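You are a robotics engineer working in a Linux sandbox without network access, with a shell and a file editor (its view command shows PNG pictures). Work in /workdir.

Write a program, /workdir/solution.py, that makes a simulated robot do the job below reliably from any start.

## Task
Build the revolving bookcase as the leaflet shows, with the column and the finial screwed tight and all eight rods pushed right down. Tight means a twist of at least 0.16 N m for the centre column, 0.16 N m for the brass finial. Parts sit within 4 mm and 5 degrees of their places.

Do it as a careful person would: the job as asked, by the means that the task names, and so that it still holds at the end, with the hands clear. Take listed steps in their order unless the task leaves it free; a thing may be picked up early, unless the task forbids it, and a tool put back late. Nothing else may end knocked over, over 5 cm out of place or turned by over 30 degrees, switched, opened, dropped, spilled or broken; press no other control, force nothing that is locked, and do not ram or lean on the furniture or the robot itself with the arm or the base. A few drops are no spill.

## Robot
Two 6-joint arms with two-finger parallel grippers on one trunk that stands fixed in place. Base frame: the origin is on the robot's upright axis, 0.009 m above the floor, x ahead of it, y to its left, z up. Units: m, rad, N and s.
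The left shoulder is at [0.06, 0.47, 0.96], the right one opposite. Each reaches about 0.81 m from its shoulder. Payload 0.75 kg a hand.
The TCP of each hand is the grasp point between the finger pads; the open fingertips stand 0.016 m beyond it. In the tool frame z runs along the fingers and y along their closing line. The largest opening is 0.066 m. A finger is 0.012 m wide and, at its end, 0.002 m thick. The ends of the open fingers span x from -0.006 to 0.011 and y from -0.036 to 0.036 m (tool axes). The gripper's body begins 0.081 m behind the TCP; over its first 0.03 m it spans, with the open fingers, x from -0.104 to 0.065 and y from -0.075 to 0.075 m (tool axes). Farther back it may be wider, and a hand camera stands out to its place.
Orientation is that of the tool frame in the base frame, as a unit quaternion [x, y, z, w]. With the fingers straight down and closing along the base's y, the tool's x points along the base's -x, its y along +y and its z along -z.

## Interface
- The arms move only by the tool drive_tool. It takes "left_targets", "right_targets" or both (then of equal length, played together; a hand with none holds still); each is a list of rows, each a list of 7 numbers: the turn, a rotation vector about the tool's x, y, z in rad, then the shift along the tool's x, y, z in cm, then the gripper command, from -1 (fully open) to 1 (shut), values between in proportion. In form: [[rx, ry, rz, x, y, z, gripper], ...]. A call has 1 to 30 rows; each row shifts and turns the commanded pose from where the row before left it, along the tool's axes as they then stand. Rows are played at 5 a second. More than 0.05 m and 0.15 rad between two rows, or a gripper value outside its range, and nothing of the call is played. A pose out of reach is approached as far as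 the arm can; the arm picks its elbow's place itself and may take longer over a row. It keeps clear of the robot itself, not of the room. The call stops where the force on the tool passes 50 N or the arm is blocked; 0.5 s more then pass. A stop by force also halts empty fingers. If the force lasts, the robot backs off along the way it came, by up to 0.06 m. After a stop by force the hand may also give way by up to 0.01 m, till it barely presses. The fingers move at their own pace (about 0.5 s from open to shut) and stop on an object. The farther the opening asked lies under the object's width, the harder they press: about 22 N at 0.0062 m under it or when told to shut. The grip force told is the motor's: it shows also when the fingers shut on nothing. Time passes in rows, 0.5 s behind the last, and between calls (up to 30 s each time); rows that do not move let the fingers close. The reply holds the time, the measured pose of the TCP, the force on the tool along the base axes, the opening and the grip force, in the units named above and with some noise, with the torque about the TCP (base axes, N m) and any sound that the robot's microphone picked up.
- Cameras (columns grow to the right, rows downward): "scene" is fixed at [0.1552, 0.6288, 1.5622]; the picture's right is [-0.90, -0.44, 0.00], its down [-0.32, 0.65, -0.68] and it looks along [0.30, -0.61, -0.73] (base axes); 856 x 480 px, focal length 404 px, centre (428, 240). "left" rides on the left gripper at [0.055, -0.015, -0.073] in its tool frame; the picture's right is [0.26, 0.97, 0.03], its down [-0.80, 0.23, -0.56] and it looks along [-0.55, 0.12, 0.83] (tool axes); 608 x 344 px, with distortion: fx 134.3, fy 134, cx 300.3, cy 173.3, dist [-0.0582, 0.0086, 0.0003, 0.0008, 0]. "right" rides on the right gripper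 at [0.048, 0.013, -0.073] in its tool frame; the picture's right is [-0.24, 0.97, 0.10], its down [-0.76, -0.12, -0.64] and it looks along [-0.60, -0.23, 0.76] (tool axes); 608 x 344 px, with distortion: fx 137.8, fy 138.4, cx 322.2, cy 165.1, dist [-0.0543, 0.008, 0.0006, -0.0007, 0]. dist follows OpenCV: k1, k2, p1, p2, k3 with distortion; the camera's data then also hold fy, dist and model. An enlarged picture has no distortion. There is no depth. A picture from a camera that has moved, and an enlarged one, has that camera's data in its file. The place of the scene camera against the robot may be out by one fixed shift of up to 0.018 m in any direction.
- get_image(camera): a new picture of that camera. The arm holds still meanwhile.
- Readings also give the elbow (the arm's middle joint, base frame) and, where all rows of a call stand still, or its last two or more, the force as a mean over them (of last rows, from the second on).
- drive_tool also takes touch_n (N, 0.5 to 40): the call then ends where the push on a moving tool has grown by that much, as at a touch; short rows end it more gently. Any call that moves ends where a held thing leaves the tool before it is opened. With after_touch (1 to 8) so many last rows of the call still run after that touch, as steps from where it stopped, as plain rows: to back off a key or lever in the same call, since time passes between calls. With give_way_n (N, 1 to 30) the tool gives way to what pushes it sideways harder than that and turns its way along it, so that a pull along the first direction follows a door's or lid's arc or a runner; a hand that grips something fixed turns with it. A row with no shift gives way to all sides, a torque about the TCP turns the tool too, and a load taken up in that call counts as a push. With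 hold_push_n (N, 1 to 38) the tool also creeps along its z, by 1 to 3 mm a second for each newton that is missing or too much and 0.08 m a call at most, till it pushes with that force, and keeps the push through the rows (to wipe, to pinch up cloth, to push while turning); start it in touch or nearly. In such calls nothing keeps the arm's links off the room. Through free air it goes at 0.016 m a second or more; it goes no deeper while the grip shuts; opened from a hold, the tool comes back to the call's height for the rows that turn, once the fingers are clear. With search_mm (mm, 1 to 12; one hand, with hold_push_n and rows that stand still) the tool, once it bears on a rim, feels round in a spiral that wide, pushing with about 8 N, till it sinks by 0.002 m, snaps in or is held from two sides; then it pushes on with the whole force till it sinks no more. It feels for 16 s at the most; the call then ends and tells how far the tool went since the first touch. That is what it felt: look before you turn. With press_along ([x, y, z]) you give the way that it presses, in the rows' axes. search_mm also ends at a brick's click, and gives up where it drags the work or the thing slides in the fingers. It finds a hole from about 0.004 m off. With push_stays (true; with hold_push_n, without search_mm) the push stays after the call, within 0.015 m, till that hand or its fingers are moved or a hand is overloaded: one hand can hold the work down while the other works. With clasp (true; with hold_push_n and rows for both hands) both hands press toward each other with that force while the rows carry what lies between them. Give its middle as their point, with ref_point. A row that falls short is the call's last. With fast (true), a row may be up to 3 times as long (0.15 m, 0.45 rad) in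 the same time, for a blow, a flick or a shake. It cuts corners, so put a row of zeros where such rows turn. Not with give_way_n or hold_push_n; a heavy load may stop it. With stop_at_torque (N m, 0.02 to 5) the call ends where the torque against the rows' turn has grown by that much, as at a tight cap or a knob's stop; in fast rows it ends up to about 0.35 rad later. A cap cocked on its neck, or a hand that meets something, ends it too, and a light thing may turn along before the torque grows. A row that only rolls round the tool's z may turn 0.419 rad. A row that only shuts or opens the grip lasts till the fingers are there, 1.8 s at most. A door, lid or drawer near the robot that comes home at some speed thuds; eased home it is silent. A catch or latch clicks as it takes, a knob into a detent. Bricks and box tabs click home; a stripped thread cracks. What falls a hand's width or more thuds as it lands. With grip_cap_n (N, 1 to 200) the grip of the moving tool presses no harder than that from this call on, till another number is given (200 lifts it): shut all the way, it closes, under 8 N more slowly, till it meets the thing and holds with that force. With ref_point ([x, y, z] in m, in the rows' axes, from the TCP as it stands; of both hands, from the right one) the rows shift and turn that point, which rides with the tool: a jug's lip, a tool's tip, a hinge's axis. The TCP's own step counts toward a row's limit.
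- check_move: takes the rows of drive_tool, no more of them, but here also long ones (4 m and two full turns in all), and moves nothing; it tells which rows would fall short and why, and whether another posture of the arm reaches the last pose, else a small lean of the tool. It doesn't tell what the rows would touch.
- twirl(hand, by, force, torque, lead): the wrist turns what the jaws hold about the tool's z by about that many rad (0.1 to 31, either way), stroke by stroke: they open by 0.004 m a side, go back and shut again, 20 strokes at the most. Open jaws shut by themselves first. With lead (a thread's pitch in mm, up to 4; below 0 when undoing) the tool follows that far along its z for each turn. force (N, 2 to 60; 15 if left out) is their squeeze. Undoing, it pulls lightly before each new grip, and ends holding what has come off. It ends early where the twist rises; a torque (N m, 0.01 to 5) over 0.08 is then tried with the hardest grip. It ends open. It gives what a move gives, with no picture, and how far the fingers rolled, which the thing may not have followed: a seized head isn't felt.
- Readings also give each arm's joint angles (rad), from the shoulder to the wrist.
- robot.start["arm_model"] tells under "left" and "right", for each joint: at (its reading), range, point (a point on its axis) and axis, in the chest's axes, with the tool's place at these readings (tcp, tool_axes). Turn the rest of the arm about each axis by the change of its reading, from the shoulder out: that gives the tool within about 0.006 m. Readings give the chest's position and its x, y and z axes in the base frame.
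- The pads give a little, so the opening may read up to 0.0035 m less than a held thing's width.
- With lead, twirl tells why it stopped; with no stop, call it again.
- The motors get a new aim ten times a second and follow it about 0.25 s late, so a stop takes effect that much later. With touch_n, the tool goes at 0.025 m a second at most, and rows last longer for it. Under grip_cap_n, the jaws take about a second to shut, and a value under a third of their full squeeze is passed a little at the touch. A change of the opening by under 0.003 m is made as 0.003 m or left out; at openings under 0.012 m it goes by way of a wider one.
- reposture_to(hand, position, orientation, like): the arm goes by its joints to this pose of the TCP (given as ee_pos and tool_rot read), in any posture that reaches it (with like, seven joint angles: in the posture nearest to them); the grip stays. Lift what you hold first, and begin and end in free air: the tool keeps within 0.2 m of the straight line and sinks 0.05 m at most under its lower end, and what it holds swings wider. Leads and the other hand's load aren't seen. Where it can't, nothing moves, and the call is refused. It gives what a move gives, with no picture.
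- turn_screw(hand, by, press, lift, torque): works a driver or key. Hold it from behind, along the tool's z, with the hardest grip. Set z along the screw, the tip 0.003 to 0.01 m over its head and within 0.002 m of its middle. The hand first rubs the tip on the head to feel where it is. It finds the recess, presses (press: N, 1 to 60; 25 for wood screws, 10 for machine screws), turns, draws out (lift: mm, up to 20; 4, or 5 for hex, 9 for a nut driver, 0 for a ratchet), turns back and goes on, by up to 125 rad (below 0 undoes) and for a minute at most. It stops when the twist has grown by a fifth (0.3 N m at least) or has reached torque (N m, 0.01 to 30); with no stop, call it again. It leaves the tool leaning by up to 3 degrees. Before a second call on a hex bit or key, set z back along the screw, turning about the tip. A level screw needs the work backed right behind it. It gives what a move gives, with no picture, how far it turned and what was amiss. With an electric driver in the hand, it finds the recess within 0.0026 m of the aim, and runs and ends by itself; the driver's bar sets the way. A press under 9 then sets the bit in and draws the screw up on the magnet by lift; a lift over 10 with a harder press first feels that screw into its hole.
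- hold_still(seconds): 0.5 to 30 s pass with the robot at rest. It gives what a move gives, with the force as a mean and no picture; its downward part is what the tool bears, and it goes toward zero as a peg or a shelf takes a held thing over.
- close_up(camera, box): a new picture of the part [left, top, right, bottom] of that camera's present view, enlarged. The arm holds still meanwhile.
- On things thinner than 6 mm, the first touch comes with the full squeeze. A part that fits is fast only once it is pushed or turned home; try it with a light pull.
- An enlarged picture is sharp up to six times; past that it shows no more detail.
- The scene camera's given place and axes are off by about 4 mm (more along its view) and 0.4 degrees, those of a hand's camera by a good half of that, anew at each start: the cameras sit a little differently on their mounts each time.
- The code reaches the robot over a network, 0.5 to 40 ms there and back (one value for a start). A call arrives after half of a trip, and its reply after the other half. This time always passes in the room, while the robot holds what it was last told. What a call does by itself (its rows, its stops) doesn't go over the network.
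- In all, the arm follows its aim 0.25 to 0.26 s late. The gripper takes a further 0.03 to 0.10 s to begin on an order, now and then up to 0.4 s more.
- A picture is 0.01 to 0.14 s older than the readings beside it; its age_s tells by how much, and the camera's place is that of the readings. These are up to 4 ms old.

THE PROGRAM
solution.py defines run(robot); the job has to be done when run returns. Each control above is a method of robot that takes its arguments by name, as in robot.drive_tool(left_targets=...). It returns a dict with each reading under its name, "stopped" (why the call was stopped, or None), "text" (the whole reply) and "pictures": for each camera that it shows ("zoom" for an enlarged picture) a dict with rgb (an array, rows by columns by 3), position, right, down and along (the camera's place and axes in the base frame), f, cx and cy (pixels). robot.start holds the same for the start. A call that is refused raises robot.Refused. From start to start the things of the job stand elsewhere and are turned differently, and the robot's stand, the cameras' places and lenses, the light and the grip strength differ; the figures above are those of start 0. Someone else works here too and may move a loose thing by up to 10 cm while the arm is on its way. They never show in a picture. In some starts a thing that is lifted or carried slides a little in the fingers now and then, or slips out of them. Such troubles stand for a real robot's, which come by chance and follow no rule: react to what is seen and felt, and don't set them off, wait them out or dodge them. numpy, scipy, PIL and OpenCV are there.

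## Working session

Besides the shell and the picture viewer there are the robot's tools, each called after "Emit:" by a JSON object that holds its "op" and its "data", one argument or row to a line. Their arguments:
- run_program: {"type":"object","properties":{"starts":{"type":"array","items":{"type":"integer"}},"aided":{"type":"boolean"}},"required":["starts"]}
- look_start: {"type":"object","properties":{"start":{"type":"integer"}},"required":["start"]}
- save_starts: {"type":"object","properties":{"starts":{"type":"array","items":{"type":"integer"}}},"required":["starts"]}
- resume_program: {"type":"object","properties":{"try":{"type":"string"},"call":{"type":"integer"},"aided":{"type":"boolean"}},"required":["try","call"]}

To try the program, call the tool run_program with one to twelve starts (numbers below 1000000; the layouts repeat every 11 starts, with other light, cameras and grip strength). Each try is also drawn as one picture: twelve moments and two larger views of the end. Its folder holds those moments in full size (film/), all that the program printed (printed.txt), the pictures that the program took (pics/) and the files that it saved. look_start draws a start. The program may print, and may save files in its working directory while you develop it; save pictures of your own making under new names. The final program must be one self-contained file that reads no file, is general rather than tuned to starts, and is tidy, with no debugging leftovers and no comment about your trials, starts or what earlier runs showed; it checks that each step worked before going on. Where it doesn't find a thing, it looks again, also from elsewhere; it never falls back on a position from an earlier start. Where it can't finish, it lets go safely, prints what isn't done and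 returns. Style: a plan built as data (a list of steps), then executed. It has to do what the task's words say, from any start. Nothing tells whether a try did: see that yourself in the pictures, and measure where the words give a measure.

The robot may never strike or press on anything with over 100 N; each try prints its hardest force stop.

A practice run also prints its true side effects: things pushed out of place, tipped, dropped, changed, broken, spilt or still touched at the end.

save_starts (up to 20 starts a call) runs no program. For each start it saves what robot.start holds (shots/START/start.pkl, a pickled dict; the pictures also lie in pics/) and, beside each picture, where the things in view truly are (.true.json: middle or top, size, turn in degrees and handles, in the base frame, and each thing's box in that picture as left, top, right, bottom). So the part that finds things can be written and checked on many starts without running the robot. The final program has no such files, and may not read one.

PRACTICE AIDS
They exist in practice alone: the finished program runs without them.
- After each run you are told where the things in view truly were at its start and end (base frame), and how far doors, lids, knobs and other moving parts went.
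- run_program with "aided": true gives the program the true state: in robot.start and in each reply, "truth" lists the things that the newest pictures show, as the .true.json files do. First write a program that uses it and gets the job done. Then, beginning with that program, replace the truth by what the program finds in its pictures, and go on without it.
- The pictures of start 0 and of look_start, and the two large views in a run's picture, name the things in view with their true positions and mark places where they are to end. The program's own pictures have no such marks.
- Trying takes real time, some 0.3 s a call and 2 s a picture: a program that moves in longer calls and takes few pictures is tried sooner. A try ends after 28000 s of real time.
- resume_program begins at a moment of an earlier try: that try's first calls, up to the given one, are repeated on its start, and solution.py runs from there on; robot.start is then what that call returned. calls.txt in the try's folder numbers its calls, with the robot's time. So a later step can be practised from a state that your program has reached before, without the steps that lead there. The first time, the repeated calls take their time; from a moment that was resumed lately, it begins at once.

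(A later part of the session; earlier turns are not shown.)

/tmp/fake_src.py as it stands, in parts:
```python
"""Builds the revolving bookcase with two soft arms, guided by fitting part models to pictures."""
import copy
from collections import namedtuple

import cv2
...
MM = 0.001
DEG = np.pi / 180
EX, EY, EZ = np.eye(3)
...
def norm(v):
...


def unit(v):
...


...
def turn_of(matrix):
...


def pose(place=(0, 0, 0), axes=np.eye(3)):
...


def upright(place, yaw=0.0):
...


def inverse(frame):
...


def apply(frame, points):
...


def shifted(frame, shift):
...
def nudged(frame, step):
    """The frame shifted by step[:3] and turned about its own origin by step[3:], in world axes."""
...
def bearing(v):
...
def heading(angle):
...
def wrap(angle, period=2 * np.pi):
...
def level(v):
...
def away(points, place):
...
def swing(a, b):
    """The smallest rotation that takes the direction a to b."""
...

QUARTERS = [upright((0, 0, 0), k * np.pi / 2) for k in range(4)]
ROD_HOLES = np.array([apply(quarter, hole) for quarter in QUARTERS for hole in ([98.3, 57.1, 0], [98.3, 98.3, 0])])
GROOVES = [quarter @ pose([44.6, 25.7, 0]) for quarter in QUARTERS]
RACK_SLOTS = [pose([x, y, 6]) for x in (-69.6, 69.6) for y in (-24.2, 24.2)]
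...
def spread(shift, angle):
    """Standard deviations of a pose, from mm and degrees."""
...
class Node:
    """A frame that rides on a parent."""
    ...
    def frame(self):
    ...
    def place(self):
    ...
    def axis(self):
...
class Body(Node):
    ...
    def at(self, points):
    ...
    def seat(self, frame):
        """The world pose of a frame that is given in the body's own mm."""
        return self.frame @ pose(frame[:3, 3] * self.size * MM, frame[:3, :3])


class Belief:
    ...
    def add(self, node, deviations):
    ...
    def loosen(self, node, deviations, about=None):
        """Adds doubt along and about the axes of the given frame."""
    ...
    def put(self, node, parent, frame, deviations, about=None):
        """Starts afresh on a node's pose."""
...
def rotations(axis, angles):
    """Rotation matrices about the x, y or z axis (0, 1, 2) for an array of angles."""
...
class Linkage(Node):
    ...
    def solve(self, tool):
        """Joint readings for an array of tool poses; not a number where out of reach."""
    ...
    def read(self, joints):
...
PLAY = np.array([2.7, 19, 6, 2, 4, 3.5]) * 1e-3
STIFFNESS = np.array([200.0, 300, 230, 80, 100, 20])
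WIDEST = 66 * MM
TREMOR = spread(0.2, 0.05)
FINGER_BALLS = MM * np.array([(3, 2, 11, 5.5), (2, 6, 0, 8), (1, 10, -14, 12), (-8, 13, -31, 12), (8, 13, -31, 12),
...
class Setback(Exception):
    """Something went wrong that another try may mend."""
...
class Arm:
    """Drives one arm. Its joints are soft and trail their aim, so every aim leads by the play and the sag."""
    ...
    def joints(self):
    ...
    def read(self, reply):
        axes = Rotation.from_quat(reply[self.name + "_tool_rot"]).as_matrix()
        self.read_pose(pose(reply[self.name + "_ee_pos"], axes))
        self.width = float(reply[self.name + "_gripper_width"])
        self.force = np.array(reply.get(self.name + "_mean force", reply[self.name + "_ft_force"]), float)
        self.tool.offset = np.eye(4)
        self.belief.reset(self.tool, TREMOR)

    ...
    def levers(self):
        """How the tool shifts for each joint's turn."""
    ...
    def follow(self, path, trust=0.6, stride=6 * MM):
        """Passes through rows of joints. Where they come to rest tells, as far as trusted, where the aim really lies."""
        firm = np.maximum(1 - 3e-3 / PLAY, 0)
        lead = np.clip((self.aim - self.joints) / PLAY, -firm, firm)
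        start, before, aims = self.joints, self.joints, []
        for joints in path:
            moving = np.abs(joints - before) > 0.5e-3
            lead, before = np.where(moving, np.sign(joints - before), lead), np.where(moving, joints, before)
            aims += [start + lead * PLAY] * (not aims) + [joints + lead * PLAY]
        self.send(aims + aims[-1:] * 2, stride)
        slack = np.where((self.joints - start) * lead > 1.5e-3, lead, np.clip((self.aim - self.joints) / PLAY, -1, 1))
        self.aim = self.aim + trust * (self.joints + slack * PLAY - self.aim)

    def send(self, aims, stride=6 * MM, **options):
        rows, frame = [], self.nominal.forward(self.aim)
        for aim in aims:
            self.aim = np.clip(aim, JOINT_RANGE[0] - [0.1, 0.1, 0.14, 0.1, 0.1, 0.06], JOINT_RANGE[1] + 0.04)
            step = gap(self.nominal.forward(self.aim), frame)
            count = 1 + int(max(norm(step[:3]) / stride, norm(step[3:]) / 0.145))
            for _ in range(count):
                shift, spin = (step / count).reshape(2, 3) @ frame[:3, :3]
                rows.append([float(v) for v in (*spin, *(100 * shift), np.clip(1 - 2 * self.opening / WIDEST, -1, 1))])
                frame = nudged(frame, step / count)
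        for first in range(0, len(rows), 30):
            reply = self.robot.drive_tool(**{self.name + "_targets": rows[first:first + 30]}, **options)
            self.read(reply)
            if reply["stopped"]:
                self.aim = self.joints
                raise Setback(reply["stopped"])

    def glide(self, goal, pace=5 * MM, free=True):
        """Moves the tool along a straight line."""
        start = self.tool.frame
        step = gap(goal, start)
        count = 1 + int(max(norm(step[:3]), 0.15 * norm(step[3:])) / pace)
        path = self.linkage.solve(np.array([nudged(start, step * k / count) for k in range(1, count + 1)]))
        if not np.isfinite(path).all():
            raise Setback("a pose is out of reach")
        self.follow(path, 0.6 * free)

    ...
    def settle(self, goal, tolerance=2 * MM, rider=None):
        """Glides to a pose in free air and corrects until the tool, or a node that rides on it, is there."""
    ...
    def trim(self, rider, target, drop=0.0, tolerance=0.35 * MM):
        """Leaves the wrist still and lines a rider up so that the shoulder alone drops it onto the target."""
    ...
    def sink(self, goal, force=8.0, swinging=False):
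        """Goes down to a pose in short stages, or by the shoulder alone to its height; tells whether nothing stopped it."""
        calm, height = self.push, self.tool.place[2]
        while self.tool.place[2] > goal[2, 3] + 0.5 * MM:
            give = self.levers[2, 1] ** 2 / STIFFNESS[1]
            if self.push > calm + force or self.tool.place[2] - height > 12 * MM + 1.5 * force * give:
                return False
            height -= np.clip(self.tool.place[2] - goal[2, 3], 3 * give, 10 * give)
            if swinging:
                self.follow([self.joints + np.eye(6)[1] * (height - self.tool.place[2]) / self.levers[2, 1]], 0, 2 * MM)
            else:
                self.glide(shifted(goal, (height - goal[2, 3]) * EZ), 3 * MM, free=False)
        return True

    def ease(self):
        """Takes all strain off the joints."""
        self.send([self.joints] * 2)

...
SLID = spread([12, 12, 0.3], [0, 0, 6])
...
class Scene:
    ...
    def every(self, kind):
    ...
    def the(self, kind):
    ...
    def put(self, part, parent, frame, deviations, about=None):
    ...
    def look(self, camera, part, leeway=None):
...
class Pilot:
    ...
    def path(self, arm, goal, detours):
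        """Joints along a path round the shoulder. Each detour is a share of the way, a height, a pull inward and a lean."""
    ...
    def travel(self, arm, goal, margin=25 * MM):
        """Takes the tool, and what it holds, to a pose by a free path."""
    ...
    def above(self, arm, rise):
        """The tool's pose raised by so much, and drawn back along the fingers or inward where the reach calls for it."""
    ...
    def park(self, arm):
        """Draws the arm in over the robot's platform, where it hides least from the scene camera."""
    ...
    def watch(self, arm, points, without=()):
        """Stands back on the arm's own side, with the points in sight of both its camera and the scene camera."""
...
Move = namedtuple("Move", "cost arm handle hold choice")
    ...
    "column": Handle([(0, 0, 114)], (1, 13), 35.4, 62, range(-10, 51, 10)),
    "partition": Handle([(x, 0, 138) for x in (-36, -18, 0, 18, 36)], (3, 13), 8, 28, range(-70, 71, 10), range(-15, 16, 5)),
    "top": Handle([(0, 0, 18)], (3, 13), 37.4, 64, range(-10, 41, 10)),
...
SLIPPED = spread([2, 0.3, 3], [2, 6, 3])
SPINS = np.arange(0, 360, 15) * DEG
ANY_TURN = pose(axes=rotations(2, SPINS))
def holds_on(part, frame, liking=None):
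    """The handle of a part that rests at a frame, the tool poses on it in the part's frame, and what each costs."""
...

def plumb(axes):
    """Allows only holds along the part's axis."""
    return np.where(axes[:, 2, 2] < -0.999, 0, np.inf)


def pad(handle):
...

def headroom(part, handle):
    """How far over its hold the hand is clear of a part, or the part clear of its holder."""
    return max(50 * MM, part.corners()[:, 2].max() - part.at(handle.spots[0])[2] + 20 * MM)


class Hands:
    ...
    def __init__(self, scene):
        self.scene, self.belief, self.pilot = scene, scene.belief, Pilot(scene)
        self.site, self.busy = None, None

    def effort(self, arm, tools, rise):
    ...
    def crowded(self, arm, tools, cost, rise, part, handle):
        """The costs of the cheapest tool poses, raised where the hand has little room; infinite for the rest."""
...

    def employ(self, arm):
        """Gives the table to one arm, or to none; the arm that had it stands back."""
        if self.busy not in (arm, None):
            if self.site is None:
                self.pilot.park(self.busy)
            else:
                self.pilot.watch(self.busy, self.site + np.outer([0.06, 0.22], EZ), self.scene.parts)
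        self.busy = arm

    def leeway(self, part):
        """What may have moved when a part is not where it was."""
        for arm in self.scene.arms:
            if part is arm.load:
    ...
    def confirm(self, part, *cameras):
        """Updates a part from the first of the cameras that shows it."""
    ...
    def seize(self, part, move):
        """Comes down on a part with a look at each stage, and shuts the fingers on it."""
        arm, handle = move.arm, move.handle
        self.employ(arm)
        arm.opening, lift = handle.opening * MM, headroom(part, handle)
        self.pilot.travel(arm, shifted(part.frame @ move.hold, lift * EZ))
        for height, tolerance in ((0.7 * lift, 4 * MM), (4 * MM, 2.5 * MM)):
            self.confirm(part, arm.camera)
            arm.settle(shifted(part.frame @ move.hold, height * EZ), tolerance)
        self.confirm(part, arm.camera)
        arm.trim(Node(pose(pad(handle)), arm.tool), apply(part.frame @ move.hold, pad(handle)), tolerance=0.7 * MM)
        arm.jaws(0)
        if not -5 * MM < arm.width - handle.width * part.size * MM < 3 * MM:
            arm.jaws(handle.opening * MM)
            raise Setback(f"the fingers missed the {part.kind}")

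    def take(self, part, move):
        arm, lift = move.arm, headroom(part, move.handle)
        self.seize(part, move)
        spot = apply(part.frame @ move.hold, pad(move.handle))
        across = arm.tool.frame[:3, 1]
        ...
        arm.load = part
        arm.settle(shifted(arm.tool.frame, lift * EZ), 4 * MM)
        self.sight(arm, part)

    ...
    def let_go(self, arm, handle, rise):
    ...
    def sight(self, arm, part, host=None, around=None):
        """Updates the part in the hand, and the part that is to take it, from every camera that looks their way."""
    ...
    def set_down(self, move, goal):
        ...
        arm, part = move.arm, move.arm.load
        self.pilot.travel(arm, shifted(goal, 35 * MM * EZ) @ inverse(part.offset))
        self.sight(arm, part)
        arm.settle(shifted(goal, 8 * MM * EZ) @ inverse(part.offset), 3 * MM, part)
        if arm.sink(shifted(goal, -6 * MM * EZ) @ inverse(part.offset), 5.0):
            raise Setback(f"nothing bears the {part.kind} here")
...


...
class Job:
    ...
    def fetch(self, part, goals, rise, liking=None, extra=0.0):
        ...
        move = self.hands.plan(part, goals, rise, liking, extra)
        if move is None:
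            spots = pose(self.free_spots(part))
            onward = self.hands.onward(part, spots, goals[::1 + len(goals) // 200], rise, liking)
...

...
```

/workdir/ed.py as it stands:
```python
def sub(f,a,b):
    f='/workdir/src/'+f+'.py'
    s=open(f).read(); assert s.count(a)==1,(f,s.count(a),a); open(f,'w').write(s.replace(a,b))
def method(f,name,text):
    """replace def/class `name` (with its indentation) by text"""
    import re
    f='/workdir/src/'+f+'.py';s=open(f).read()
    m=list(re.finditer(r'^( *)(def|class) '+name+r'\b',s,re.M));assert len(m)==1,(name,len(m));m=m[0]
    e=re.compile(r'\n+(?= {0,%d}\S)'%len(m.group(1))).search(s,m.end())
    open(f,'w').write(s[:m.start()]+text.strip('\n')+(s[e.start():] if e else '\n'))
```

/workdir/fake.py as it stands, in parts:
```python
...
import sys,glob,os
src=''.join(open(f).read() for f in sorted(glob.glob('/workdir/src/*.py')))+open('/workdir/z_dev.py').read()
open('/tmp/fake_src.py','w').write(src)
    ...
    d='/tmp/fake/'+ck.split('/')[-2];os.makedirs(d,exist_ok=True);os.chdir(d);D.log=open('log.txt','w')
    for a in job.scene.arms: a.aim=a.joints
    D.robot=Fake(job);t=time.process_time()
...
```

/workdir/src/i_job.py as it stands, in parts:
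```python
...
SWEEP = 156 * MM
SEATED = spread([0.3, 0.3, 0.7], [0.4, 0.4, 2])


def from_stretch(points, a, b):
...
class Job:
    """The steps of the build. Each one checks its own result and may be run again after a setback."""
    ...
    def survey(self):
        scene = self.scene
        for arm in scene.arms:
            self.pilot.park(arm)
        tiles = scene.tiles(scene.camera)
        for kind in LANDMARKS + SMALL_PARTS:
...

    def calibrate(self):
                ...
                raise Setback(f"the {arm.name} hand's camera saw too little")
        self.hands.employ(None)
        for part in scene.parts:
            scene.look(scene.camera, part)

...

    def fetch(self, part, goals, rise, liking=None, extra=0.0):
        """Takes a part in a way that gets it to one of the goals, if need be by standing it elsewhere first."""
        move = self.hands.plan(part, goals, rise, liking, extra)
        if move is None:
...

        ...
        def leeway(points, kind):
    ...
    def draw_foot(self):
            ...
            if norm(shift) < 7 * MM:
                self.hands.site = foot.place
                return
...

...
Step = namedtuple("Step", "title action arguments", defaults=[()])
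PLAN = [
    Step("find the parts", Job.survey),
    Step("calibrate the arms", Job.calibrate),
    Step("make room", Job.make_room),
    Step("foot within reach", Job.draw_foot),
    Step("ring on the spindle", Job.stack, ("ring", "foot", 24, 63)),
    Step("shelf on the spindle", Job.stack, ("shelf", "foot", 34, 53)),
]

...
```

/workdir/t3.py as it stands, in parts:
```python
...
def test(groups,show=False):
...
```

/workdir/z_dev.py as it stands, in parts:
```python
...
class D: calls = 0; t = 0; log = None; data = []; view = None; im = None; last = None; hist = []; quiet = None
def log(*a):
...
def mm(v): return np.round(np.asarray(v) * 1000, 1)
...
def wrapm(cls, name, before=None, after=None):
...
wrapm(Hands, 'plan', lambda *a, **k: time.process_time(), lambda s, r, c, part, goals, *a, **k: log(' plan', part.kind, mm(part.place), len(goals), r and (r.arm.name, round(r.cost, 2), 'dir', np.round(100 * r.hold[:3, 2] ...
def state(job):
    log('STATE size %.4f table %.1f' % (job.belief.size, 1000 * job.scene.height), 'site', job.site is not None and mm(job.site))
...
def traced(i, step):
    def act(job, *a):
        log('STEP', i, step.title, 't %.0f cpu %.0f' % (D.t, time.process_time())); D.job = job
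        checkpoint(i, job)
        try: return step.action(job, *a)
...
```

```bash
cd /workdir
cat > /tmp/e1.py <<'EOF'
import sys;sys.path.insert(0,'/workdir')
from ed import *
sub('e_arm','''        self.tool.offset = np.eye(4)
''','''        self.twist = float(reply[self.name + "_wrist_torque"][2])
        self.tool.offset = np.eye(4)
''')
sub('e_arm','def send(self, aims, stride=6 * MM, **options):','def send(self, aims, stride=6 * MM, sway=0.145):')
sub('e_arm','norm(step[3:]) / 0.145','norm(step[3:]) / sway')
sub('e_arm','rows[first:first + 30]}, **options)','rows[first:first + 30]})')
sub('e_arm','''    def ease(self):''','''    def press(self, force, roll=0.0):
        """Bears straight down, or pulls up, on something fixed, and then rolls the hand."""
        torques = -force * self.levers[2] * [0, 1, 1, 0, 0, 0]
        aim = self.joints + np.sign(torques) * PLAY + torques / STIFFNESS
        self.send([aim] + [aim + roll * ROLL] * 2, 3 * MM, 0.06)

    def ease(self):''')
sub('e_arm','WIDEST = 66 * MM\n','SHOULDER, ROLL = np.eye(6)[[1, 5]]\nWIDEST = 66 * MM\n')
sub('e_arm','np.eye(6)[1] * (height','SHOULDER * (height')
sub('e_arm','3 * give, 10 * give)','3 * give, (5 if swinging else 8) * give)')

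method('h_hands','plan','''
    def grips(self, arm, part, liking=None):
        """The handle of a part, the holds on it that an arm can take, and what each costs."""
        handle, holds, cost = holds_on(part, part.frame, liking)
        picks, lift = part.frame @ holds, headroom(part, handle)
        cost = self.crowded(arm, picks, cost + self.effort(arm, picks, lift), lift, part, handle)
        return handle, holds[np.isfinite(cost)], cost[np.isfinite(cost)]

    def plan(self, part, goals, rise, liking=None, extra=0.0, manner=None):
        """The best way to carry a part to one of the goal frames, or None.

        Costs come from the liking for each hold, the extra for each goal and the manner of each last tool pose."""
        moves = []
        for arm in self.scene.arms:
            handle, holds, cost = self.grips(arm, part, liking)
            if len(holds) and len(goals):
                places = (goals[:, None] @ holds).reshape(-1, 4, 4)
                total = np.add.outer(np.broadcast_to(extra, len(goals)), cost).ravel() + self.effort(arm, places, rise)
                total = self.crowded(arm, places, total + (manner(places) if manner else 0), rise, part, handle)
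                choice, hold = divmod(int(total.argmin()), len(holds))
                moves.append(Move(total.min(), arm, handle, holds[hold], choice))
        return min((move for move in moves if np.isfinite(move.cost)), key=lambda move: move.cost, default=None)
''')
method('h_hands','employ','''
    def employ(self, arm):
        """Gives the table to one arm, or to none; any other parks, or watches the focus if there is one."""
        for other in self.scene.arms:
            if other is not arm and self.posts.get(other.name, other) is not self.focus:
                if self.focus is None:
                    self.pilot.park(other)
                else:
                    self.pilot.watch(other, *self.focus)
                self.posts[other.name] = self.focus
        self.posts.pop(arm and arm.name, None)
''')
sub('h_hands','self.site, self.busy = None, None','self.focus, self.posts = None, {}')
method('h_hands','lower','''
    def bring(self, arm, goal, depth, aside=np.zeros(3)):
        """Carries the part in the hand to where it begins to enter the goal node, the given depth over it."""
        self.pilot.travel(arm, tool_for(arm.load, goal.frame, aside + (depth + 22 * MM) * EZ))
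        self.sight(arm, arm.load, goal.parent)
        arm.settle(tool_for(arm.load, goal.frame, aside + (depth + 14 * MM) * EZ), 3 * MM, arm.load)

    def lower(self, arm, goal, depth, slack=2.5 * MM):
        """Feeds the part in the hand down to the goal node. Where it catches, it is lifted a little and aimed anew."""
        part, height = arm.load, depth
        for attempt in range(12):
            nudge = 0.5 * MM * np.sqrt(max(attempt - 1, 0)) * heading(2.4 * attempt)
            arm.settle(tool_for(part, goal.frame, nudge + (height + 6 * MM) * EZ), 2 * MM, part)
            self.sight(arm, part, goal.parent)
            arm.trim(part, goal.place + nudge + height * EZ, 6 * MM)
            if height < 11 * MM:
                arm.sink(tool_for(part, goal.frame, -2 * MM * EZ), 5.0, swinging=True)
            elif arm.sink(tool_for(part, goal.frame, (height - 2.5 * MM) * EZ), 6.0, swinging=True):
                arm.sink(tool_for(part, goal.frame, nudge - 2 * MM * EZ))
            arm.ease()
            self.sight(arm, part)
            height = part.place[2] - goal.place[2]
            if height < slack:
                return
        raise Setback(f"the {part.kind} does not go down")

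    def release(self, move, goal, rise):
        part = move.arm.load
        self.scene.put(part, goal.parent, goal.frame, SEATED)
        self.let_go(move.arm, move.handle, rise)
        self.review(move.arm)
        self.confirm(part, move.arm.camera)

    def review(self, arm):
        """Looks how far the bookcase slid, and its boards turned, under the hand."""
        scene = self.scene
        foot = scene.the("foot")
        boards = [board for board in map(scene.the, ("shelf", "top")) if board.parent in scene.parts]
        self.belief.loosen(foot, 0.1 * SLID)
        for part in boards or [foot]:
            self.belief.loosen(part, spread(0, [0, 0, 1.5]))
            for camera in (scene.camera, scene.other(arm).camera):
                scene.look(camera, part, self.leeway(part))

    def wind(self, arm, force=0.0):
        """Turns the gripped part clockwise, as far as the wrist goes; tells whether it got tight on the way."""
        stiff = False
        while arm.joints[5] < STROKE - 0.1:
            arm.press(force, min(0.4 if stiff else 0.77, STROKE - arm.joints[5]))
            if stiff and arm.twist > TIGHT:
                return True
            stiff = arm.twist > TIGHT
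        return False

    def start_thread(self, arm, goal):
        """Sets the part in the hand on its thread and gives it a first turn, until it withstands a light pull."""
        part = arm.load
        goal.offset = goal.offset @ upright(np.zeros(3), arm.linkage.solve(tool_for(part, goal.frame))[5] + STROKE)
        for _ in range(4):
            self.bring(arm, goal, 5 * MM)
            self.lower(arm, goal, 5 * MM, 2 * MM)
            self.wind(arm, 5.0)
            height = arm.tool.place[2]
            arm.press(-6.0)
            if arm.tool.place[2] < height + 3 * MM:
                return
            arm.glide(self.pilot.above(arm, 15 * MM))
        raise Setback(f"the {part.kind} does not catch the thread")

    def tighten(self, part, move):
        """Screws a part down, stroke by stroke, with the open fingers already around it."""
        arm, handle = move.arm, move.handle
        for _ in range(11):
            arm.follow(np.linspace(arm.joints, np.r_[arm.joints[:5], -STROKE], 4)[1:])
            self.belief.loosen(part, spread([0, 0, 0.5], 0))
            self.review(arm)
            self.confirm(part, self.scene.other(arm).camera, arm.camera)
            spot, axes = part.at(handle.spots[0]), swing(arm.tool.axis, -EZ) @ arm.tool.frame[:3, :3]
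            arm.settle(pose(spot - axes @ pad(handle) + 2 * MM * EZ, axes), 2.5 * MM)
            self.pinch(part, arm, handle, spot)
            tight = self.wind(arm)
            part.offset = shifted(part.offset, -PITCH * (arm.joints[5] + STROKE) / (2 * np.pi) * EZ)
            self.let_go(arm, handle, headroom(part, handle) if tight else 5 * MM)
            if tight:
                return
        raise Setback(f"the {part.kind} does not get tight")

    def revolve(self, rods, angle):
        """Turns the bookcase on its foot by the head of one of the rods."""
        hub = pose(self.scene.the("foot").place)
        arc = hub @ pose(axes=rotations(2, np.linspace(0, angle, 2 + int(abs(angle) / (30 * DEG))))) @ inverse(hub)
        choices = []
        for rod, arm in ((rod, arm) for rod in rods for arm in self.scene.arms):
            outward = unit(level(rod.place - hub[:3, 3])) @ rod.frame[:3, :3]
            handle, holds, cost = self.grips(arm, rod, lambda axes: 3 * (axes[:, :, 1] @ outward) ** 2)
            cost = cost + self.effort(arm, arc[:, None] @ rod.frame @ holds, 50 * MM).max(0)
            choices += [(Move(cost[k], arm, handle, holds[k], 0), rod) for k in np.flatnonzero(np.isfinite(cost))]
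        if not choices:
            raise Setback("no rod by which to turn the bookcase is within reach")
        move, rod = min(choices, key=lambda choice: choice[0].cost)
        self.seize(rod, move)
        arm, start = move.arm, move.arm.tool.frame
        for before in arc[:-1]:
            steps = hub @ pose(axes=rotations(2, np.linspace(0, angle / (len(arc) - 1), 15)[1:])) @ inverse(hub)
            arm.follow(arm.linkage.solve(steps @ before @ start))
            for board in map(self.scene.the, ("shelf", "top")):
                board.offset = board.offset @ upright(np.zeros(3), angle / (len(arc) - 1))
        self.let_go(arm, move.handle, 40 * MM)
        self.review(arm)
''')
sub('h_hands','''        arm.trim(Node(pose(pad(handle)), arm.tool), apply(part.frame @ move.hold, pad(handle)), tolerance=0.7 * MM)
''','''        self.pinch(part, arm, handle, apply(part.frame @ move.hold, pad(handle)))

    def pinch(self, part, arm, handle, spot):
        arm.trim(Node(pose(pad(handle)), arm.tool), spot, tolerance=0.7 * MM)
''')
sub('h_hands','''def headroom(''','''def tool_for(part, frame, shift=np.zeros(3)):
    """The tool pose that has the held part at a frame."""
    return shifted(frame, shift) @ inverse(part.offset)


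def headroom(''')
sub('h_hands','shifted(goal, 35 * MM * EZ) @ inverse(part.offset)','tool_for(part, goal, 35 * MM * EZ)')
sub('h_hands','shifted(goal, 8 * MM * EZ) @ inverse(part.offset)','tool_for(part, goal, 8 * MM * EZ)')
sub('h_hands','shifted(goal, -6 * MM * EZ) @ inverse(part.offset)','tool_for(part, goal, -6 * MM * EZ)')
sub('h_hands','SPINS = np','SEATED = spread([0.3, 0.3, 0.7], [0.4, 0.4, 2])\nSTROKE, PITCH, TIGHT = 2.3, 1.4 * MM, 0.18\nSPINS = np')
sub('i_job','SEATED = spread([0.3, 0.3, 0.7], [0.4, 0.4, 2])\n','')
sub('i_job','self.hands.site = foot.place','self.hands.focus = foot.place + np.outer([0.06, 0.22], EZ), self.scene.parts')
sub('i_job','''        for arm in scene.arms:
            self.pilot.park(arm)
''','''        self.hands.employ(None)
''')
method('i_job','stack','''
    def fetch_for(self, part, host, seats, depth, **wishes):
        """Takes a part to the best of the seats, which are given in the host's mm; returns the move and that seat as a node."""
        seats = pose(seats[:, :3, 3] * host.size * MM, seats[:, :3, :3])
        move = self.fetch(part, host.frame @ seats, (depth + 22) * MM, **wishes)
        return move, Node(seats[move.choice], host)

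    def stack(self, kind, host, height, depth, turns=ANY_TURN):
        """Threads a part onto the bookcase's axis."""
        part, host = self.scene.the(kind), self.scene.the(host)
        move, goal = self.fetch_for(part, host, pose(height * EZ) @ turns, depth)
        self.hands.bring(move.arm, goal, depth * MM * host.size)
        self.hands.lower(move.arm, goal, depth * MM * host.size)
        self.hands.release(move, goal, (depth + 15) * MM)

    @property
    def station(self):
        """The bearing, from the bookcase's axis, at which rods go in: between the robot and the arm that fetches them."""
        arm = min(self.scene.arms, key=lambda arm: away(self.scene.the("stand").place, arm.shoulder))
        return bearing(arm.shoulder - self.site) + arm.side * 45 * DEG

    def stack_board(self, kind, host, height, depth):
        """The shelf goes on with a pair of rod holes at the station, and the top square with it."""
        yaw = self.station - bearing(ROD_HOLES[:2].sum(0)) if kind == "shelf" else self.scene.the("shelf").yaw
        self.stack(kind, host, height, depth, upright(np.zeros(3), yaw - self.scene.the(host).yaw) @ QUARTERS)

    def screw(self, kind, host, height):
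        part, host = self.scene.the(kind), self.scene.the(host)
        move, goal = self.fetch_for(part, host, pose((height + 6.5) * EZ) @ ANY_TURN, 5, liking=plumb)
        self.hands.start_thread(move.arm, goal)
        self.scene.put(part, host, shifted(goal.frame, -1 * MM * EZ), SEATED)
        self.hands.let_go(move.arm, move.handle, 5 * MM)
        self.hands.tighten(part, move)
        self.hands.review(move.arm)
        self.hands.confirm(part)

    def vacant(self, kind, places):
        """Which of the places in the shelf hold no part of that kind yet."""
        shelf = self.scene.the("shelf")
        taken = [part.place for part in self.scene.every(kind) if part.parent is shelf]
        return np.array([all(away(shelf.at(place), other) > 12 * MM for other in taken) for place in places])

    def next_of(self, kind):
        """Of the parts of a kind that are still to go in, the nearest to an arm."""
        left = [part for part in self.scene.every(kind) if part.parent is not self.scene.the("shelf")]
        return min(left, key=lambda part: min(away(part.place, arm.shoulder) for arm in self.scene.arms))

    def slot_partition(self):
        """Brings a partition in from the side, just over the shelf, and lowers it into a groove."""
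        shelf, grooves = self.scene.the("shelf"), np.array(GROOVES)
        grooves = shifted(grooves[self.vacant("partition", grooves[:, :3, 3])], 8 * EZ)
        move, goal = self.fetch_for(self.next_of("partition"), shelf, np.r_[grooves, grooves @ QUARTERS[2]], 8.5)
        aside = shelf.seat(grooves[move.choice % len(grooves)])[:3, :3] @ [25 * MM, 25 * MM, 0]
        self.hands.bring(move.arm, goal, 8.5 * MM, aside)
        self.hands.lower(move.arm, goal, 8.5 * MM)
        self.hands.release(move, goal, 60 * MM)

    def insert_rod(self):
        scene, hands = self.scene, self.hands
        shelf, top = scene.the("shelf"), scene.the("top")
        holes = ROD_HOLES[self.vacant("rod", ROD_HOLES)]
        offsets = np.array([wrap(self.station - shelf.yaw - bearing(hole)) for hole in holes])
        nearest = np.abs(offsets).argmin()
        if len(holes) == len(ROD_HOLES):
            hands.focus = shelf.place + 0.14 * heading(self.station) + np.outer([0.03, 0.1, 0.2], EZ), []
        elif abs(offsets[nearest]) > 30 * DEG:
            hands.revolve([rod for rod in scene.every("rod") if rod.parent is shelf], offsets[np.abs(offsets - offsets[nearest]) < 0.4].mean())
        outward = unit(level(shelf.at(holes[nearest]) - shelf.place))
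        move, goal = self.fetch_for(self.next_of("rod"), shelf, pose(holes[nearest] + 8 * EZ) @ ANY_TURN, 172,
                                    manner=lambda tools: 4 * (1 - (tools[:, :3, 1] @ outward) ** 2))
        mouth = ROD_HOLES[away(top.at(ROD_HOLES), goal.place).argmin()]
        through = Node(pose(mouth * top.size * MM, top.frame[:3, :3].T @ goal.frame[:3, :3]), top)
        hands.bring(move.arm, through, 10 * MM)
        hands.lower(move.arm, through, 10 * MM, 4 * MM)
        hands.lower(move.arm, goal, 8.5 * MM)
        hands.release(move, goal, 40 * MM)
''')
sub('i_job','def fetch(self, part, goals, rise, liking=None, extra=0.0):','def fetch(self, part, goals, rise, liking=None, **wishes):')
s=open('/workdir/src/i_job.py').read().replace('goals, rise, liking, extra)','goals, rise, liking, **wishes)')
s=s.replace('''Job.stack, ("shelf", "foot", 34, 53)),
''','''Job.stack_board, ("shelf", "foot", 34, 53)),
    Step("column screwed tight", Job.screw, ("column", "foot", 76)),
    *(Step(f"partition {n} in its groove", Job.slot_partition) for n in range(1, 5)),
    Step("top board on the pin", Job.stack_board, ("top", "column", 129.3, 38.7)),
    *(Step(f"rod {n} pushed down", Job.insert_rod) for n in range(1, 9)),
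    Step("finial screwed tight", Job.screw, ("finial", "column", 157)),
''')
open('/workdir/src/i_job.py','w').write(s)
EOF
python3 /tmp/e1.py
python3 - <<'EOF'
s=open('/workdir/z_dev.py').read()
s=s.replace("def state(job):","""wrapm(Arm, 'press', lambda s, *a, **k: s.tool.place, lambda s, r, c, *a, **k: log('  press', np.array(a), 'moved', mm(s.tool.place - c), 'F', s.force, 'twist', s.twist))
def upgrade(job):
    if not hasattr(job.hands, 'posts'):
        job.hands.posts = {}; job.hands.focus = None if job.hands.site is None else (job.hands.site + np.outer([0.06, 0.22], EZ), job.scene.parts)
def state(job):""").replace("        D.job = job\n    PLAN","        D.job = job; upgrade(job)\n    PLAN")
open('/workdir/z_dev.py','w').write(s)
s=open('/workdir/fake.py').read()
s=s.replace("    for a in job.scene.arms: a.aim","    upgrade(job)\n    for a in job.scene.arms: a.aim")
open('/workdir/fake.py','w').write(s)
EOF
cat > fake_extra.py <<'EOF'
_sink=Arm.sink
def _fs(s,goal,force=8,swinging=False):
    _sink(s,goal if swinging else shifted(goal,2*MM*EZ),force,swinging);return swinging
Arm.sink=_fs
Arm.press=lambda s,f,roll=0:(s.send([s.joints+roll*ROLL]),setattr(s,'twist',0 if f else .3))
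EOF
ls ck; (timeout 550 python3 fake.py ck/s{0,1,2,3,4}/ck0000.pkl & timeout 550 python3 fake.py ck/s{5,7,8,9,10}/ck0000.pkl; wait)
```

```text
s0
s1
s10
s2
s3
s4
s5
s6
s7
s8
s9
ck/s5/ck0000.pkl 9 partition 3 in its groove RuntimeError('the partition is out of reach') [340.5  32.  736.5]
ck/s7/ck0000.pkl 10 partition 4 in its groove RuntimeError('a pose is out of reach') [351.3  40.  738.1]
ck/s8/ck0000.pkl 10 partition 4 in its groove RuntimeError('a pose is out of reach') [346.4  36.  736.6]
ck/s9/ck0000.pkl 12 rod 1 pushed down RuntimeError('the rod is out of reach') [341.9  32.  738.3]
ck/s10/ck0000.pkl 12 rod 1 pushed down RuntimeError('the rod is out of reach') [340.1  32.  737.1]
ck/s0/ck0000.pkl 12 rod 1 pushed down RuntimeError('the rod is out of reach') [338.8  32.  735.8]
ck/s1/ck0000.pkl 10 partition 4 in its groove RuntimeError('a pose is out of reach') [352.7  40.  738.8]
ck/s2/ck0000.pkl 12 rod 1 pushed down RuntimeError('the rod is out of reach') [339.2  32.  737.5]
ck/s3/ck0000.pkl 12 rod 1 pushed down RuntimeError('the rod is out of reach') [335.8  28.  737.1]
ck/s4/ck0000.pkl 12 rod 1 pushed down RuntimeError('the rod is out of reach') [338.5  32.  736.8]
```

```bash
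cd /workdir && for s in 0 1 2 3 4 5 7 8 9 10; do echo s$s; grep -E " plan (partition|top|rod)" /tmp/fake/s$s/log.txt | sed -E 's/ +/ /g; s/\[ /[/g; s/\.[0-9]?([] ])/\1/g; s/cpu.*//; s/plan //; s/array//g; s/[(),'"'"']//g' | cut -c1-120; done; grep SETBACK /tmp/fake/s{1,7,8}/log.txt
```

```text
s0
[159] partition [531 304 741] 8 left 0.51 dir [-17. 0. -98] [-0.7 0  144] to [290.8 25  775] 
[180] partition [577 312 741] 6 left 0.16 dir [-17. 0. -98] [-0.7 0  144] to [333  80.1 775] 
[201] partition [553 173 741] 4 left 0.91 dir [0. -9. -100] [3  1.1 144] to [388.1 37.9 775] 
[221] partition [599 181 741] 2 left 1.6 dir [-34. -9. -94] [-9.9 1.1 142] to [345.9 -17.2 775] 
[241] top [323 -341 735] 4 right 0.43 dir [9. -33. -94] [-0.4 1.6 30] to [339.5 31.5 936] 
[267] rod [522 -356 741] 24 None 
[267] rod [522 -356 741] 16248 right 0.12 dir [0. 0. -100] [2.1 -2.1 181] to [330  -200  735] 
[283] rod [330 -200 735] 24 None 
s1
[156] partition [495 393 745] 8 left 0.35 dir [-17. 0. -98] [-0.7 0  157] to [299.4 33.7 782] 
[177] partition [546 396 745] 6 left 0.18 dir [-17. 0. -98] [-0.7 0  157] to [346.3 93.3 782] 
[198] partition [504 248 745] 4 left 0.72 dir [0. -9. -100] [3  1.1 156] to [406  46.3 782] 
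[218] partition [555 251 745] 2 left 0.82 dir [17. -0. -98] [13.6 0  156] to [359  -13.3 782] 
s2
[176] partition [591 213 743] 8 left 0.63 dir [-34. 0. -94] [1.6 -0  145] to [291.6 24.5 777] 
[198] partition [637 218 743] 6 left 0.84 dir [-50. -9. -86] [3.9 1.1 144] to [333.9 79.8 777] 
[219] partition [606 80 743] 4 None 
[219] partition [606 80 743] 11184 left 1.24 dir [-64. -9. -76] [6  1.1 143] to [330  -160  737] 
[232] partition [330 -160 737] 4 right 0.22 dir [0. 0. -100] [-14.2 0  145 ] to [346.9 -17.8 777] 
[252] partition [652 85 743] 2 None 
[252] partition [652 85 743] 11184 left 1.86 dir [-86. -9. -50] [29.9 1.1 135] to [370  500  737] 
[272] partition [370 500 737] 2 left 0.59 dir [0. 0. -100] [3. 0. 145] to [389.2 37.5 777] 
[292] top [387 -472 737] 4 right 0.36 dir [0. 34. -94] [-0  -1.6 30] to [340.4 31  938] 
[314] rod [543 -449 743] 24 None 
[314] rod [543 -449 743] 18552 right 0.11 dir [0. 0. -100] [2.1 -2.1 181] to [330  -200  737] 
[331] rod [330 -200 737] 24 None 
s3
[147] partition [501 293 742] 8 left 0.55 dir [-17. 0. -98] [-0.7 0  142] to [288.1 21.6 776] 
[168] partition [543 309 742] 6 left 0.15 dir [-17. 0. -98] [-0.7 0  142] to [329.4 75.7 776] 
[189] partition [547 171 742] 4 left 0.99 dir [0. -9. -100] [3  1.1 142 ] to [383.5 34.4 776] 
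[209] partition [589 188 742] 2 left 1.37 dir [-17. -9. -98] [-11.6 1.1 141] to [342.2 -19.7 776] 
[229] top [373 -387 737] 4 right 0.38 dir [0. 34. -94] [-0  -1.6 30] to [335.8 28  933] 
[252] rod [546 -402 742] 24 None 
[252] rod [546 -402 742] 16824 right 0.1 dir [0. 0. -100] [-1.5 -2.6 177] to [310  -220  737] 
[270] rod [310 -220 737] 24 None 
s4
[144] partition [601 430 742] 8 left 0.57 dir [17. 0. -98] [0.7 0  144] to [290  25.5 776] 
[166] partition [591 298 742] 6 left 0.58 dir [-17. 0. -98] [-0.7 0  144] to [332.1 80.6 776] 
[187] partition [647 427 742] 4 left 0.84 dir [0. -9. -100] [3  1.1 144] to [387.1 38.5 776] 
[208] partition [637 295 742] 2 left 1.84 dir [-34. -9. -94] [-9.9 1.1 142] to [345  -16.6 776] 
[228] top [354 -249 736] 4 right 0.31 dir [0. 34. -94] [-0  -1.6 30] to [338.5 32  937] 
[250] rod [524 -356 742] 24 None 
[250] rod [524 -356 742] 17376 right 0.11 dir [0. 0. -100] [2.1 -2.1 181 ] to [330  -200  736] 
[266] rod [330 -200 736] 24 None 
s5
[187] partition [603 199 742] 8 left 1.63 dir [-17. -17. -97] [-0.7 2.3 146] to [291.3 25.5 777 ] 
[208] partition [559 72 742] 6 left 2.02 dir [-64. -9. -76] [10.6 1.1 141] to [334.2 81.2 777 ] 
[229] partition [647 184 742] 4 None 
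[229] partition [647 184 742] 8784 None 
s7
[162] partition [524 380 744] 8 left 0.36 dir [-17. 0. -98] [-0.7 0  156 ] to [298.4 33.6 781] 
[183] partition [574 386 744] 6 left 0.17 dir [-17. 0. -98] [-0.7 0  156 ] to [344.9 92.8 781] 
[204] partition [543 237 744] 4 left 0.74 dir [0. -9. -100] [3  1.1 155] to [404.1 46.4 781] 
[224] partition [593 244 744] 2 left 1.1 dir [-17. -9. -98] [-13.4 1.1 154] to [357.7 -12.8 781] 
s8
[144] partition [518 367 742] 8 left 0.43 dir [-17. 0. -98] [-0.7 0  151] to [295.2 29.6 778] 
[166] partition [566 368 742] 6 left 0.18 dir [-17. 0. -98] [-0.7 0  151] to [340  87.2 778] 
[187] partition [522 227 742] 4 left 0.84 dir [0. 0. -100] [-3  0  151] to [397.6 42.4 778] 
[206] partition [570 228 742] 2 left 0.81 dir [-17. 0. -98] [-12.8 0  150] to [352.8 -15.2 778] 
s9
[157] partition [562 323 744] 8 left 0.48 dir [-17. 0. -98] [-0.7 0  147] to [292.2 25.6 779] 
[178] partition [609 327 744] 6 left 0.22 dir [-17. 0. -98] [-0.7 0  147] to [335.5 81.7 779] 
[199] partition [573 188 744] 4 left 1.08 dir [0. -9. -100] [3  1.1 147] to [391.6 38.4 779] 
[219] partition [620 192 744] 2 left 2.73 dir [-34. -17. -93] [-10.3 2.3 145] to [348.2 -17.7 779] 
[239] top [380 -326 738] 4 right 0.33 dir [0. 34. -94] [-0  -1.6 30] to [341.9 32  943] 
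[262] rod [539 -336 744] 24 None 
[262] rod [539 -336 744] 15504 right 0.11 dir [0. 0. -100] [2.1 -2.1 184] to [330  -200  738] 
[278] rod [330 -200 738] 24 None 
s10
[173] partition [553 336 742] 8 left 0.52 dir [-17. 0. -98] [-0.7 0  146] to [291  25.6 777] 
[194] partition [547 202 742] 6 left 0.52 dir [-17. 0. -98] [-0.7 0  146] to [333.6 81.1 777] 
[214] partition [600 334 742] 4 left 0.57 dir [0. 0. -100] [-3  0  145] to [389.2 38.4 777] 
[233] partition [594 200 742] 2 left 1.4 dir [-17. -9. -98] [-12.1 1.1 145 ] to [346.5 -17.1 777] 
[253] top [363 -389 737] 4 right 0.39 dir [-33. -9. -94] [1.6 0.4 30] to [340.1 32  939] 
[279] rod [544 -406 742] 24 None 
[279] rod [544 -406 742] 16824 right 0.11 dir [0. 0. -100] [-1.5 -2.6 182] to [330  -200  737] 
[296] rod [330 -200 737] 24 None 
/tmp/fake/s1/log.txt:[225] SETBACK a pose is out of reach travel <- bring <- slot_partition <- act
/tmp/fake/s7/log.txt:[231] SETBACK a pose is out of reach travel <- bring <- slot_partition <- act
/tmp/fake/s8/log.txt:[213] SETBACK a pose is out of reach travel <- bring <- slot_partition <- act
```

```bash
cd /workdir && cat > /tmp/e2.py <<'EOF'
import sys;sys.path.insert(0,'/workdir')
from ed import *
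sub('h_hands','(-36, -18, 0, 18, 36)], (3, 13), 8, 28, range(-70, 71, 10), range(-15, 16, 5))','(-44, -22, 0, 22, 44)], (3, 13), 8, 32, range(-70, 71, 10), range(-25, 26, 5))')
sub('h_hands','[(x, 0, 138) for','[(x, 0, 142) for')
sub('h_hands','''def plumb(''','''def squeezed(holds, handle):
    """The holds once the part is free, and the fingers have pressed it nearly square with them."""
    cant = np.arcsin(holds[..., 1, 2] * holds[..., 1, 1].round()) * (len(handle.cants) > 1)
    return holds @ pose(pad(handle), rotations(0, cant - np.clip(cant, -5 * DEG, 5 * DEG))) @ pose(-pad(handle))


def plumb(''')
sub('h_hands','places = (goals[:, None] @ holds).reshape(-1, 4, 4)','places = (goals[:, None] @ squeezed(holds, handle)).reshape(-1, 4, 4)')
sub('h_hands','manner(places) if','manner(arm, places) if')
sub('h_hands','''        arm.settle(shifted(arm.tool.frame, lift * EZ), 4 * MM)
''','''        arm.settle(self.pilot.above(arm, lift), 4 * MM)
        righting = inverse(squeezed(move.hold, move.handle)) @ move.hold
        part.offset = righting @ part.offset
        self.belief.loosen(part, np.r_[np.zeros(3), 0.4 * turn_of(righting[:3, :3])], arm.tool.frame @ pose(pad(move.handle)))
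''')
method('h_hands','revolve','''
    def revolve(self, parts, angle):
        """Turns the bookcase on its foot by one of the given parts."""
        hub, stages = pose(self.scene.the("foot").place), int(np.ceil(abs(angle) / (31 * DEG)))
        arc = hub @ pose(axes=rotations(2, np.linspace(0, angle, 15 * stages + 1))) @ inverse(hub)
        choices = []
        for part, arm in itertools.product(parts, self.scene.arms):
            outward = unit(level(part.place - hub[:3, 3])) @ part.frame[:3, :3]
            handle, holds, cost = self.grips(arm, part, lambda axes: 3 * (axes[:, :, 1] @ outward) ** 2 + 300 * axes[:, 2, 1] ** 2)
            cost = cost + self.effort(arm, arc[::5, None] @ part.frame @ holds, 50 * MM).max(0)
            choices += [(Move(cost[k], arm, handle, holds[k], 0), part) for k in np.flatnonzero(np.isfinite(cost))]
        if not choices:
            raise Setback("nothing by which to turn the bookcase is within reach")
        move, part = min(choices, key=lambda choice: choice[0].cost)
        self.seize(part, move)
        for stage in np.split(move.arm.linkage.solve(arc[1:] @ move.arm.tool.frame), stages):
            move.arm.follow(stage, 0.3)
            self.spin(angle / stages)
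        self.let_go(move.arm, move.handle, 40 * MM)
        self.review(move.arm)

    @property
    def boards(self):
        """The boards that are on the bookcase's axis."""
        return [board for board in map(self.scene.the, ("shelf", "top")) if board.parent in self.scene.parts]

    def spin(self, angle):
        for board in self.boards:
            board.offset = board.offset @ upright(np.zeros(3), angle)
''')
method('h_hands','review','''
    def review(self, arm):
        """Looks how far the bookcase slid, and its boards turned, under the hand."""
        scene = self.scene
        self.belief.loosen(scene.the("foot"), 0.1 * SLID)
        for part in self.boards or [scene.the("foot")]:
            self.belief.loosen(part, spread(0, [0, 0, 1.5]))
            for camera in (scene.camera, scene.other(arm).camera):
                scene.look(camera, part, self.leeway(part))
''')
sub('a_geom','import copy\n','import copy\nimport itertools\n')
sub('e_arm','''        firm = np.maximum''','''        if not np.isfinite(path).all():
            raise Setback("a pose is out of reach")
        firm = np.maximum''')
sub('e_arm','''        path = self.linkage.solve(np.array([nudged(start, step * k / count) for k in range(1, count + 1)]))
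        if not np.isfinite(path).all():
            raise Setback("a pose is out of reach")
        self.follow(path, 0.6 * free)''','''        self.follow(self.linkage.solve(np.array([nudged(start, step * k / count) for k in range(1, count + 1)])), 0.6 * free)''')
sub('i_job','''        if move is None:
            spots = pose''','''        if move is None and part.kind not in ("partition", "rod"):
            spots = pose''')
sub('i_job','''        self.hands.tighten(part, move)
''','''        self.hands.tighten(part, move)
        self.scene.put(part, host, host.seat(pose(height * EZ)), spread([0.3, 0.3, 2], 0.3))
''')
method('i_job','fetch_for','''
    def fetch_for(self, part, host, seats, depth, **wishes):
        """Takes a part to the best of the seats, which are given in the host's mm; returns the move and that seat as a node."""
        move = self.fetch(part, host.seat(seats), (depth + 22) * MM, **wishes)
        return move, Node(inverse(host.frame) @ host.seat(seats[move.choice]), host)
''')
sub('b_tree','pose(frame[:3, 3] * self.size * MM, frame[:3, :3])','pose(frame[..., :3, 3] * self.size * MM, frame[..., :3, :3])')
method('i_job','slot_partition','''
    def slot_partition(self):
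        """Brings a partition in from the side, just over the shelf, and lowers it into a groove that is turned within reach."""
        hands, shelf, part = self.hands, self.scene.the("shelf"), self.next_of("partition")
        grooves = shifted(GROOVES[self.vacant("partition", GROOVES[:, :3, 3])], 8 * EZ)
        seats = np.r_[grooves, grooves @ QUARTERS[2]]

        def asides():
            return shelf.seat(np.r_[grooves, grooves])[:, :3, :3] @ [22 * MM, 22 * MM, 0]

        def manner(arm, tools):
            return hands.effort(arm, shifted(tools, np.repeat(asides(), len(tools) // len(seats), 0)), 35 * MM)

        def cost_after(angle):
            hands.spin(angle)
            trial = hands.plan(part, shelf.seat(seats), 30 * MM, manner=manner)
            hands.spin(-angle)
            return (trial.cost if trial else 99) + 0.4 * abs(angle)

        angle = min([0, np.pi / 2, -np.pi / 2], key=cost_after) if self.fitted("partition") else 0
        if angle:
            hands.revolve(self.fitted("partition"), angle)
        move, goal = self.fetch_for(part, shelf, seats, 8.5, manner=manner)
        hands.bring(move.arm, goal, 8.5 * MM, asides()[move.choice])
        hands.lower(move.arm, goal, 8.5 * MM)
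        hands.release(move, goal, 50 * MM)
''')
method('i_job','vacant','''
    def fitted(self, kind):
        return [part for part in self.scene.every(kind) if part.parent is self.scene.the("shelf")]

    def vacant(self, kind, places):
        """Which of the places in the shelf hold no part of that kind yet."""
        return np.array([all(away(place, part.place) > 12 * MM for part in self.fitted(kind)) for place in self.scene.the("shelf").at(places)])
''')
sub('i_job','hands.revolve([rod for rod in scene.every("rod") if rod.parent is shelf],','hands.revolve(self.fitted("rod"),')
sub('i_job','manner=lambda tools:','manner=lambda arm, tools:')
sub('b_shapes','''QUARTERS = [upright((0, 0, 0), k * np.pi / 2) for k in range(4)]''','''QUARTERS = np.array([upright((0, 0, 0), k * np.pi / 2) for k in range(4)])''')
sub('b_shapes','GROOVES = [quarter @ pose([44.6, 25.7, 0]) for quarter in QUARTERS]','GROOVES = QUARTERS @ pose([44.6, 25.7, 0])')
EOF
python3 /tmp/e2.py
cat > fk.sh <<'EOF'
#!/bin/bash
cd /workdir; (timeout 550 python3 fake.py ck/s{0,1,2,3,4}/ck0000.pkl & timeout 550 python3 fake.py ck/s{5,7,8,9,10}/ck0000.pkl; wait)
EOF
cat > fp.sh <<'EOF'
#!/bin/bash
# fp.sh regex logs...
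p=$1; shift; for f in "$@"; do echo $f; grep -E " take ($p)|revolve" $f | sed -E 's/ +/ /g; s/\[ /[/g; s/\.[0-9]?([] ])/\1/g; s/take //; s/array//g; s/[(),'"'"']//g' | cut -c1-120; done
EOF
chmod +x fk.sh fp.sh
python3 - <<'EOF'
s=open('/workdir/z_dev.py').read()
import re
s=re.sub(r"wrapm\(Hands, 'plan'.*\n","""wrapm(Hands, 'seize', lambda s, part, r: log(' take', part.kind, mm(part.place), r.arm.name, round(r.cost, 2), 'dir', np.round(100 * r.hold[:3, 2]), mm(r.hold[:3, 3])))
wrapm(Hands, 'revolve', lambda s, parts, a: log(' revolve %.0f' % (a / DEG)))
""",s)
open('/workdir/z_dev.py','w').write(s)
EOF
./fk.sh; ./fp.sh partition /tmp/fake/s{2,5,8}/log.txt
```

```text
ck/s0/ck0000.pkl ok 590 cpu 13 [338.8  32.  735.8]
ck/s1/ck0000.pkl ok 589 cpu 14 [352.7  40.  738.8]
ck/s2/ck0000.pkl ok 623 cpu 13 [339.2  32.  737.5]
ck/s3/ck0000.pkl ok 576 cpu 13 [335.8  28.  737.1]
ck/s4/ck0000.pkl ok 578 cpu 12 [338.5  32.  736.8]
ck/s5/ck0000.pkl 10 partition 4 in its groove RuntimeError('no free path') [340.5  32.  736.5]
ck/s7/ck0000.pkl ok 586 cpu 20 [351.3  40.  738.1]
ck/s8/ck0000.pkl ok 567 cpu 15 [346.4  36.  736.6]
ck/s9/ck0000.pkl ok 583 cpu 14 [341.9  32.  738.3]
ck/s10/ck0000.pkl 11 top board on the pin RuntimeError('no free path') [340.1  32.  737.1]
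/tmp/fake/s2/log.txt
[176] partition [591 213 743] left 0.68 dir [-17 -9 -98] [-0 1 149]
[197] partition [637 218 743] left 1 dir [-50 -9 -86] [3 1 148]
[218] revolve 90
[218] partition [333 79 777] left 0.88 dir [-17 0 -98] [-0 0 149]
[229] partition [606 80 743] left 1.71 dir [-64 -9 -76] [6 1 147]
[251] revolve 90
[251] partition [333 79 777] left 0.88 dir [-17 0 -98] [-0 0 149]
[262] partition [652 85 743] left 2.37 dir [-76 -9 -64] [32 1 141]
[365] revolve -89
[438] revolve -90
[512] revolve -90
/tmp/fake/s5/log.txt
[187] partition [603 199 742] left 1.67 dir [-17 -17 -97] [-0 2 150]
[209] partition [559 72 742] left 2.22 dir [-49 -17 -85] [3 2 149]
[231] partition [647 184 742] left 6 dir [-16 -34 -93] [-0 4 149]
[251] revolve -90
[251] partition [291 25 777 ] left 1.08 dir [0 0 -100] [18 0 150 ]
[262] partition [603 57 742] right 1.99 dir [87 -0 -50] [-34 0 140]
/tmp/fake/s8/log.txt
[144] partition [518 367 742] left 0.46 dir [-17 0 -98] [-0 0 155]
[165] partition [566 368 742] left 0.23 dir [-17 0 -98] [-0 0 155]
[186] partition [522 227 742] left 0.69 dir [0 0 -100] [-3 0 155]
[205] revolve -90
[205] partition [295 29 778] left 1 dir [0 0 -100] [19 0 155]
[216] partition [570 228 742] left 0.44 dir [-17 0 -98] [21 0 155]
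[319] revolve -89
[389] revolve -90
[460] revolve -90
```

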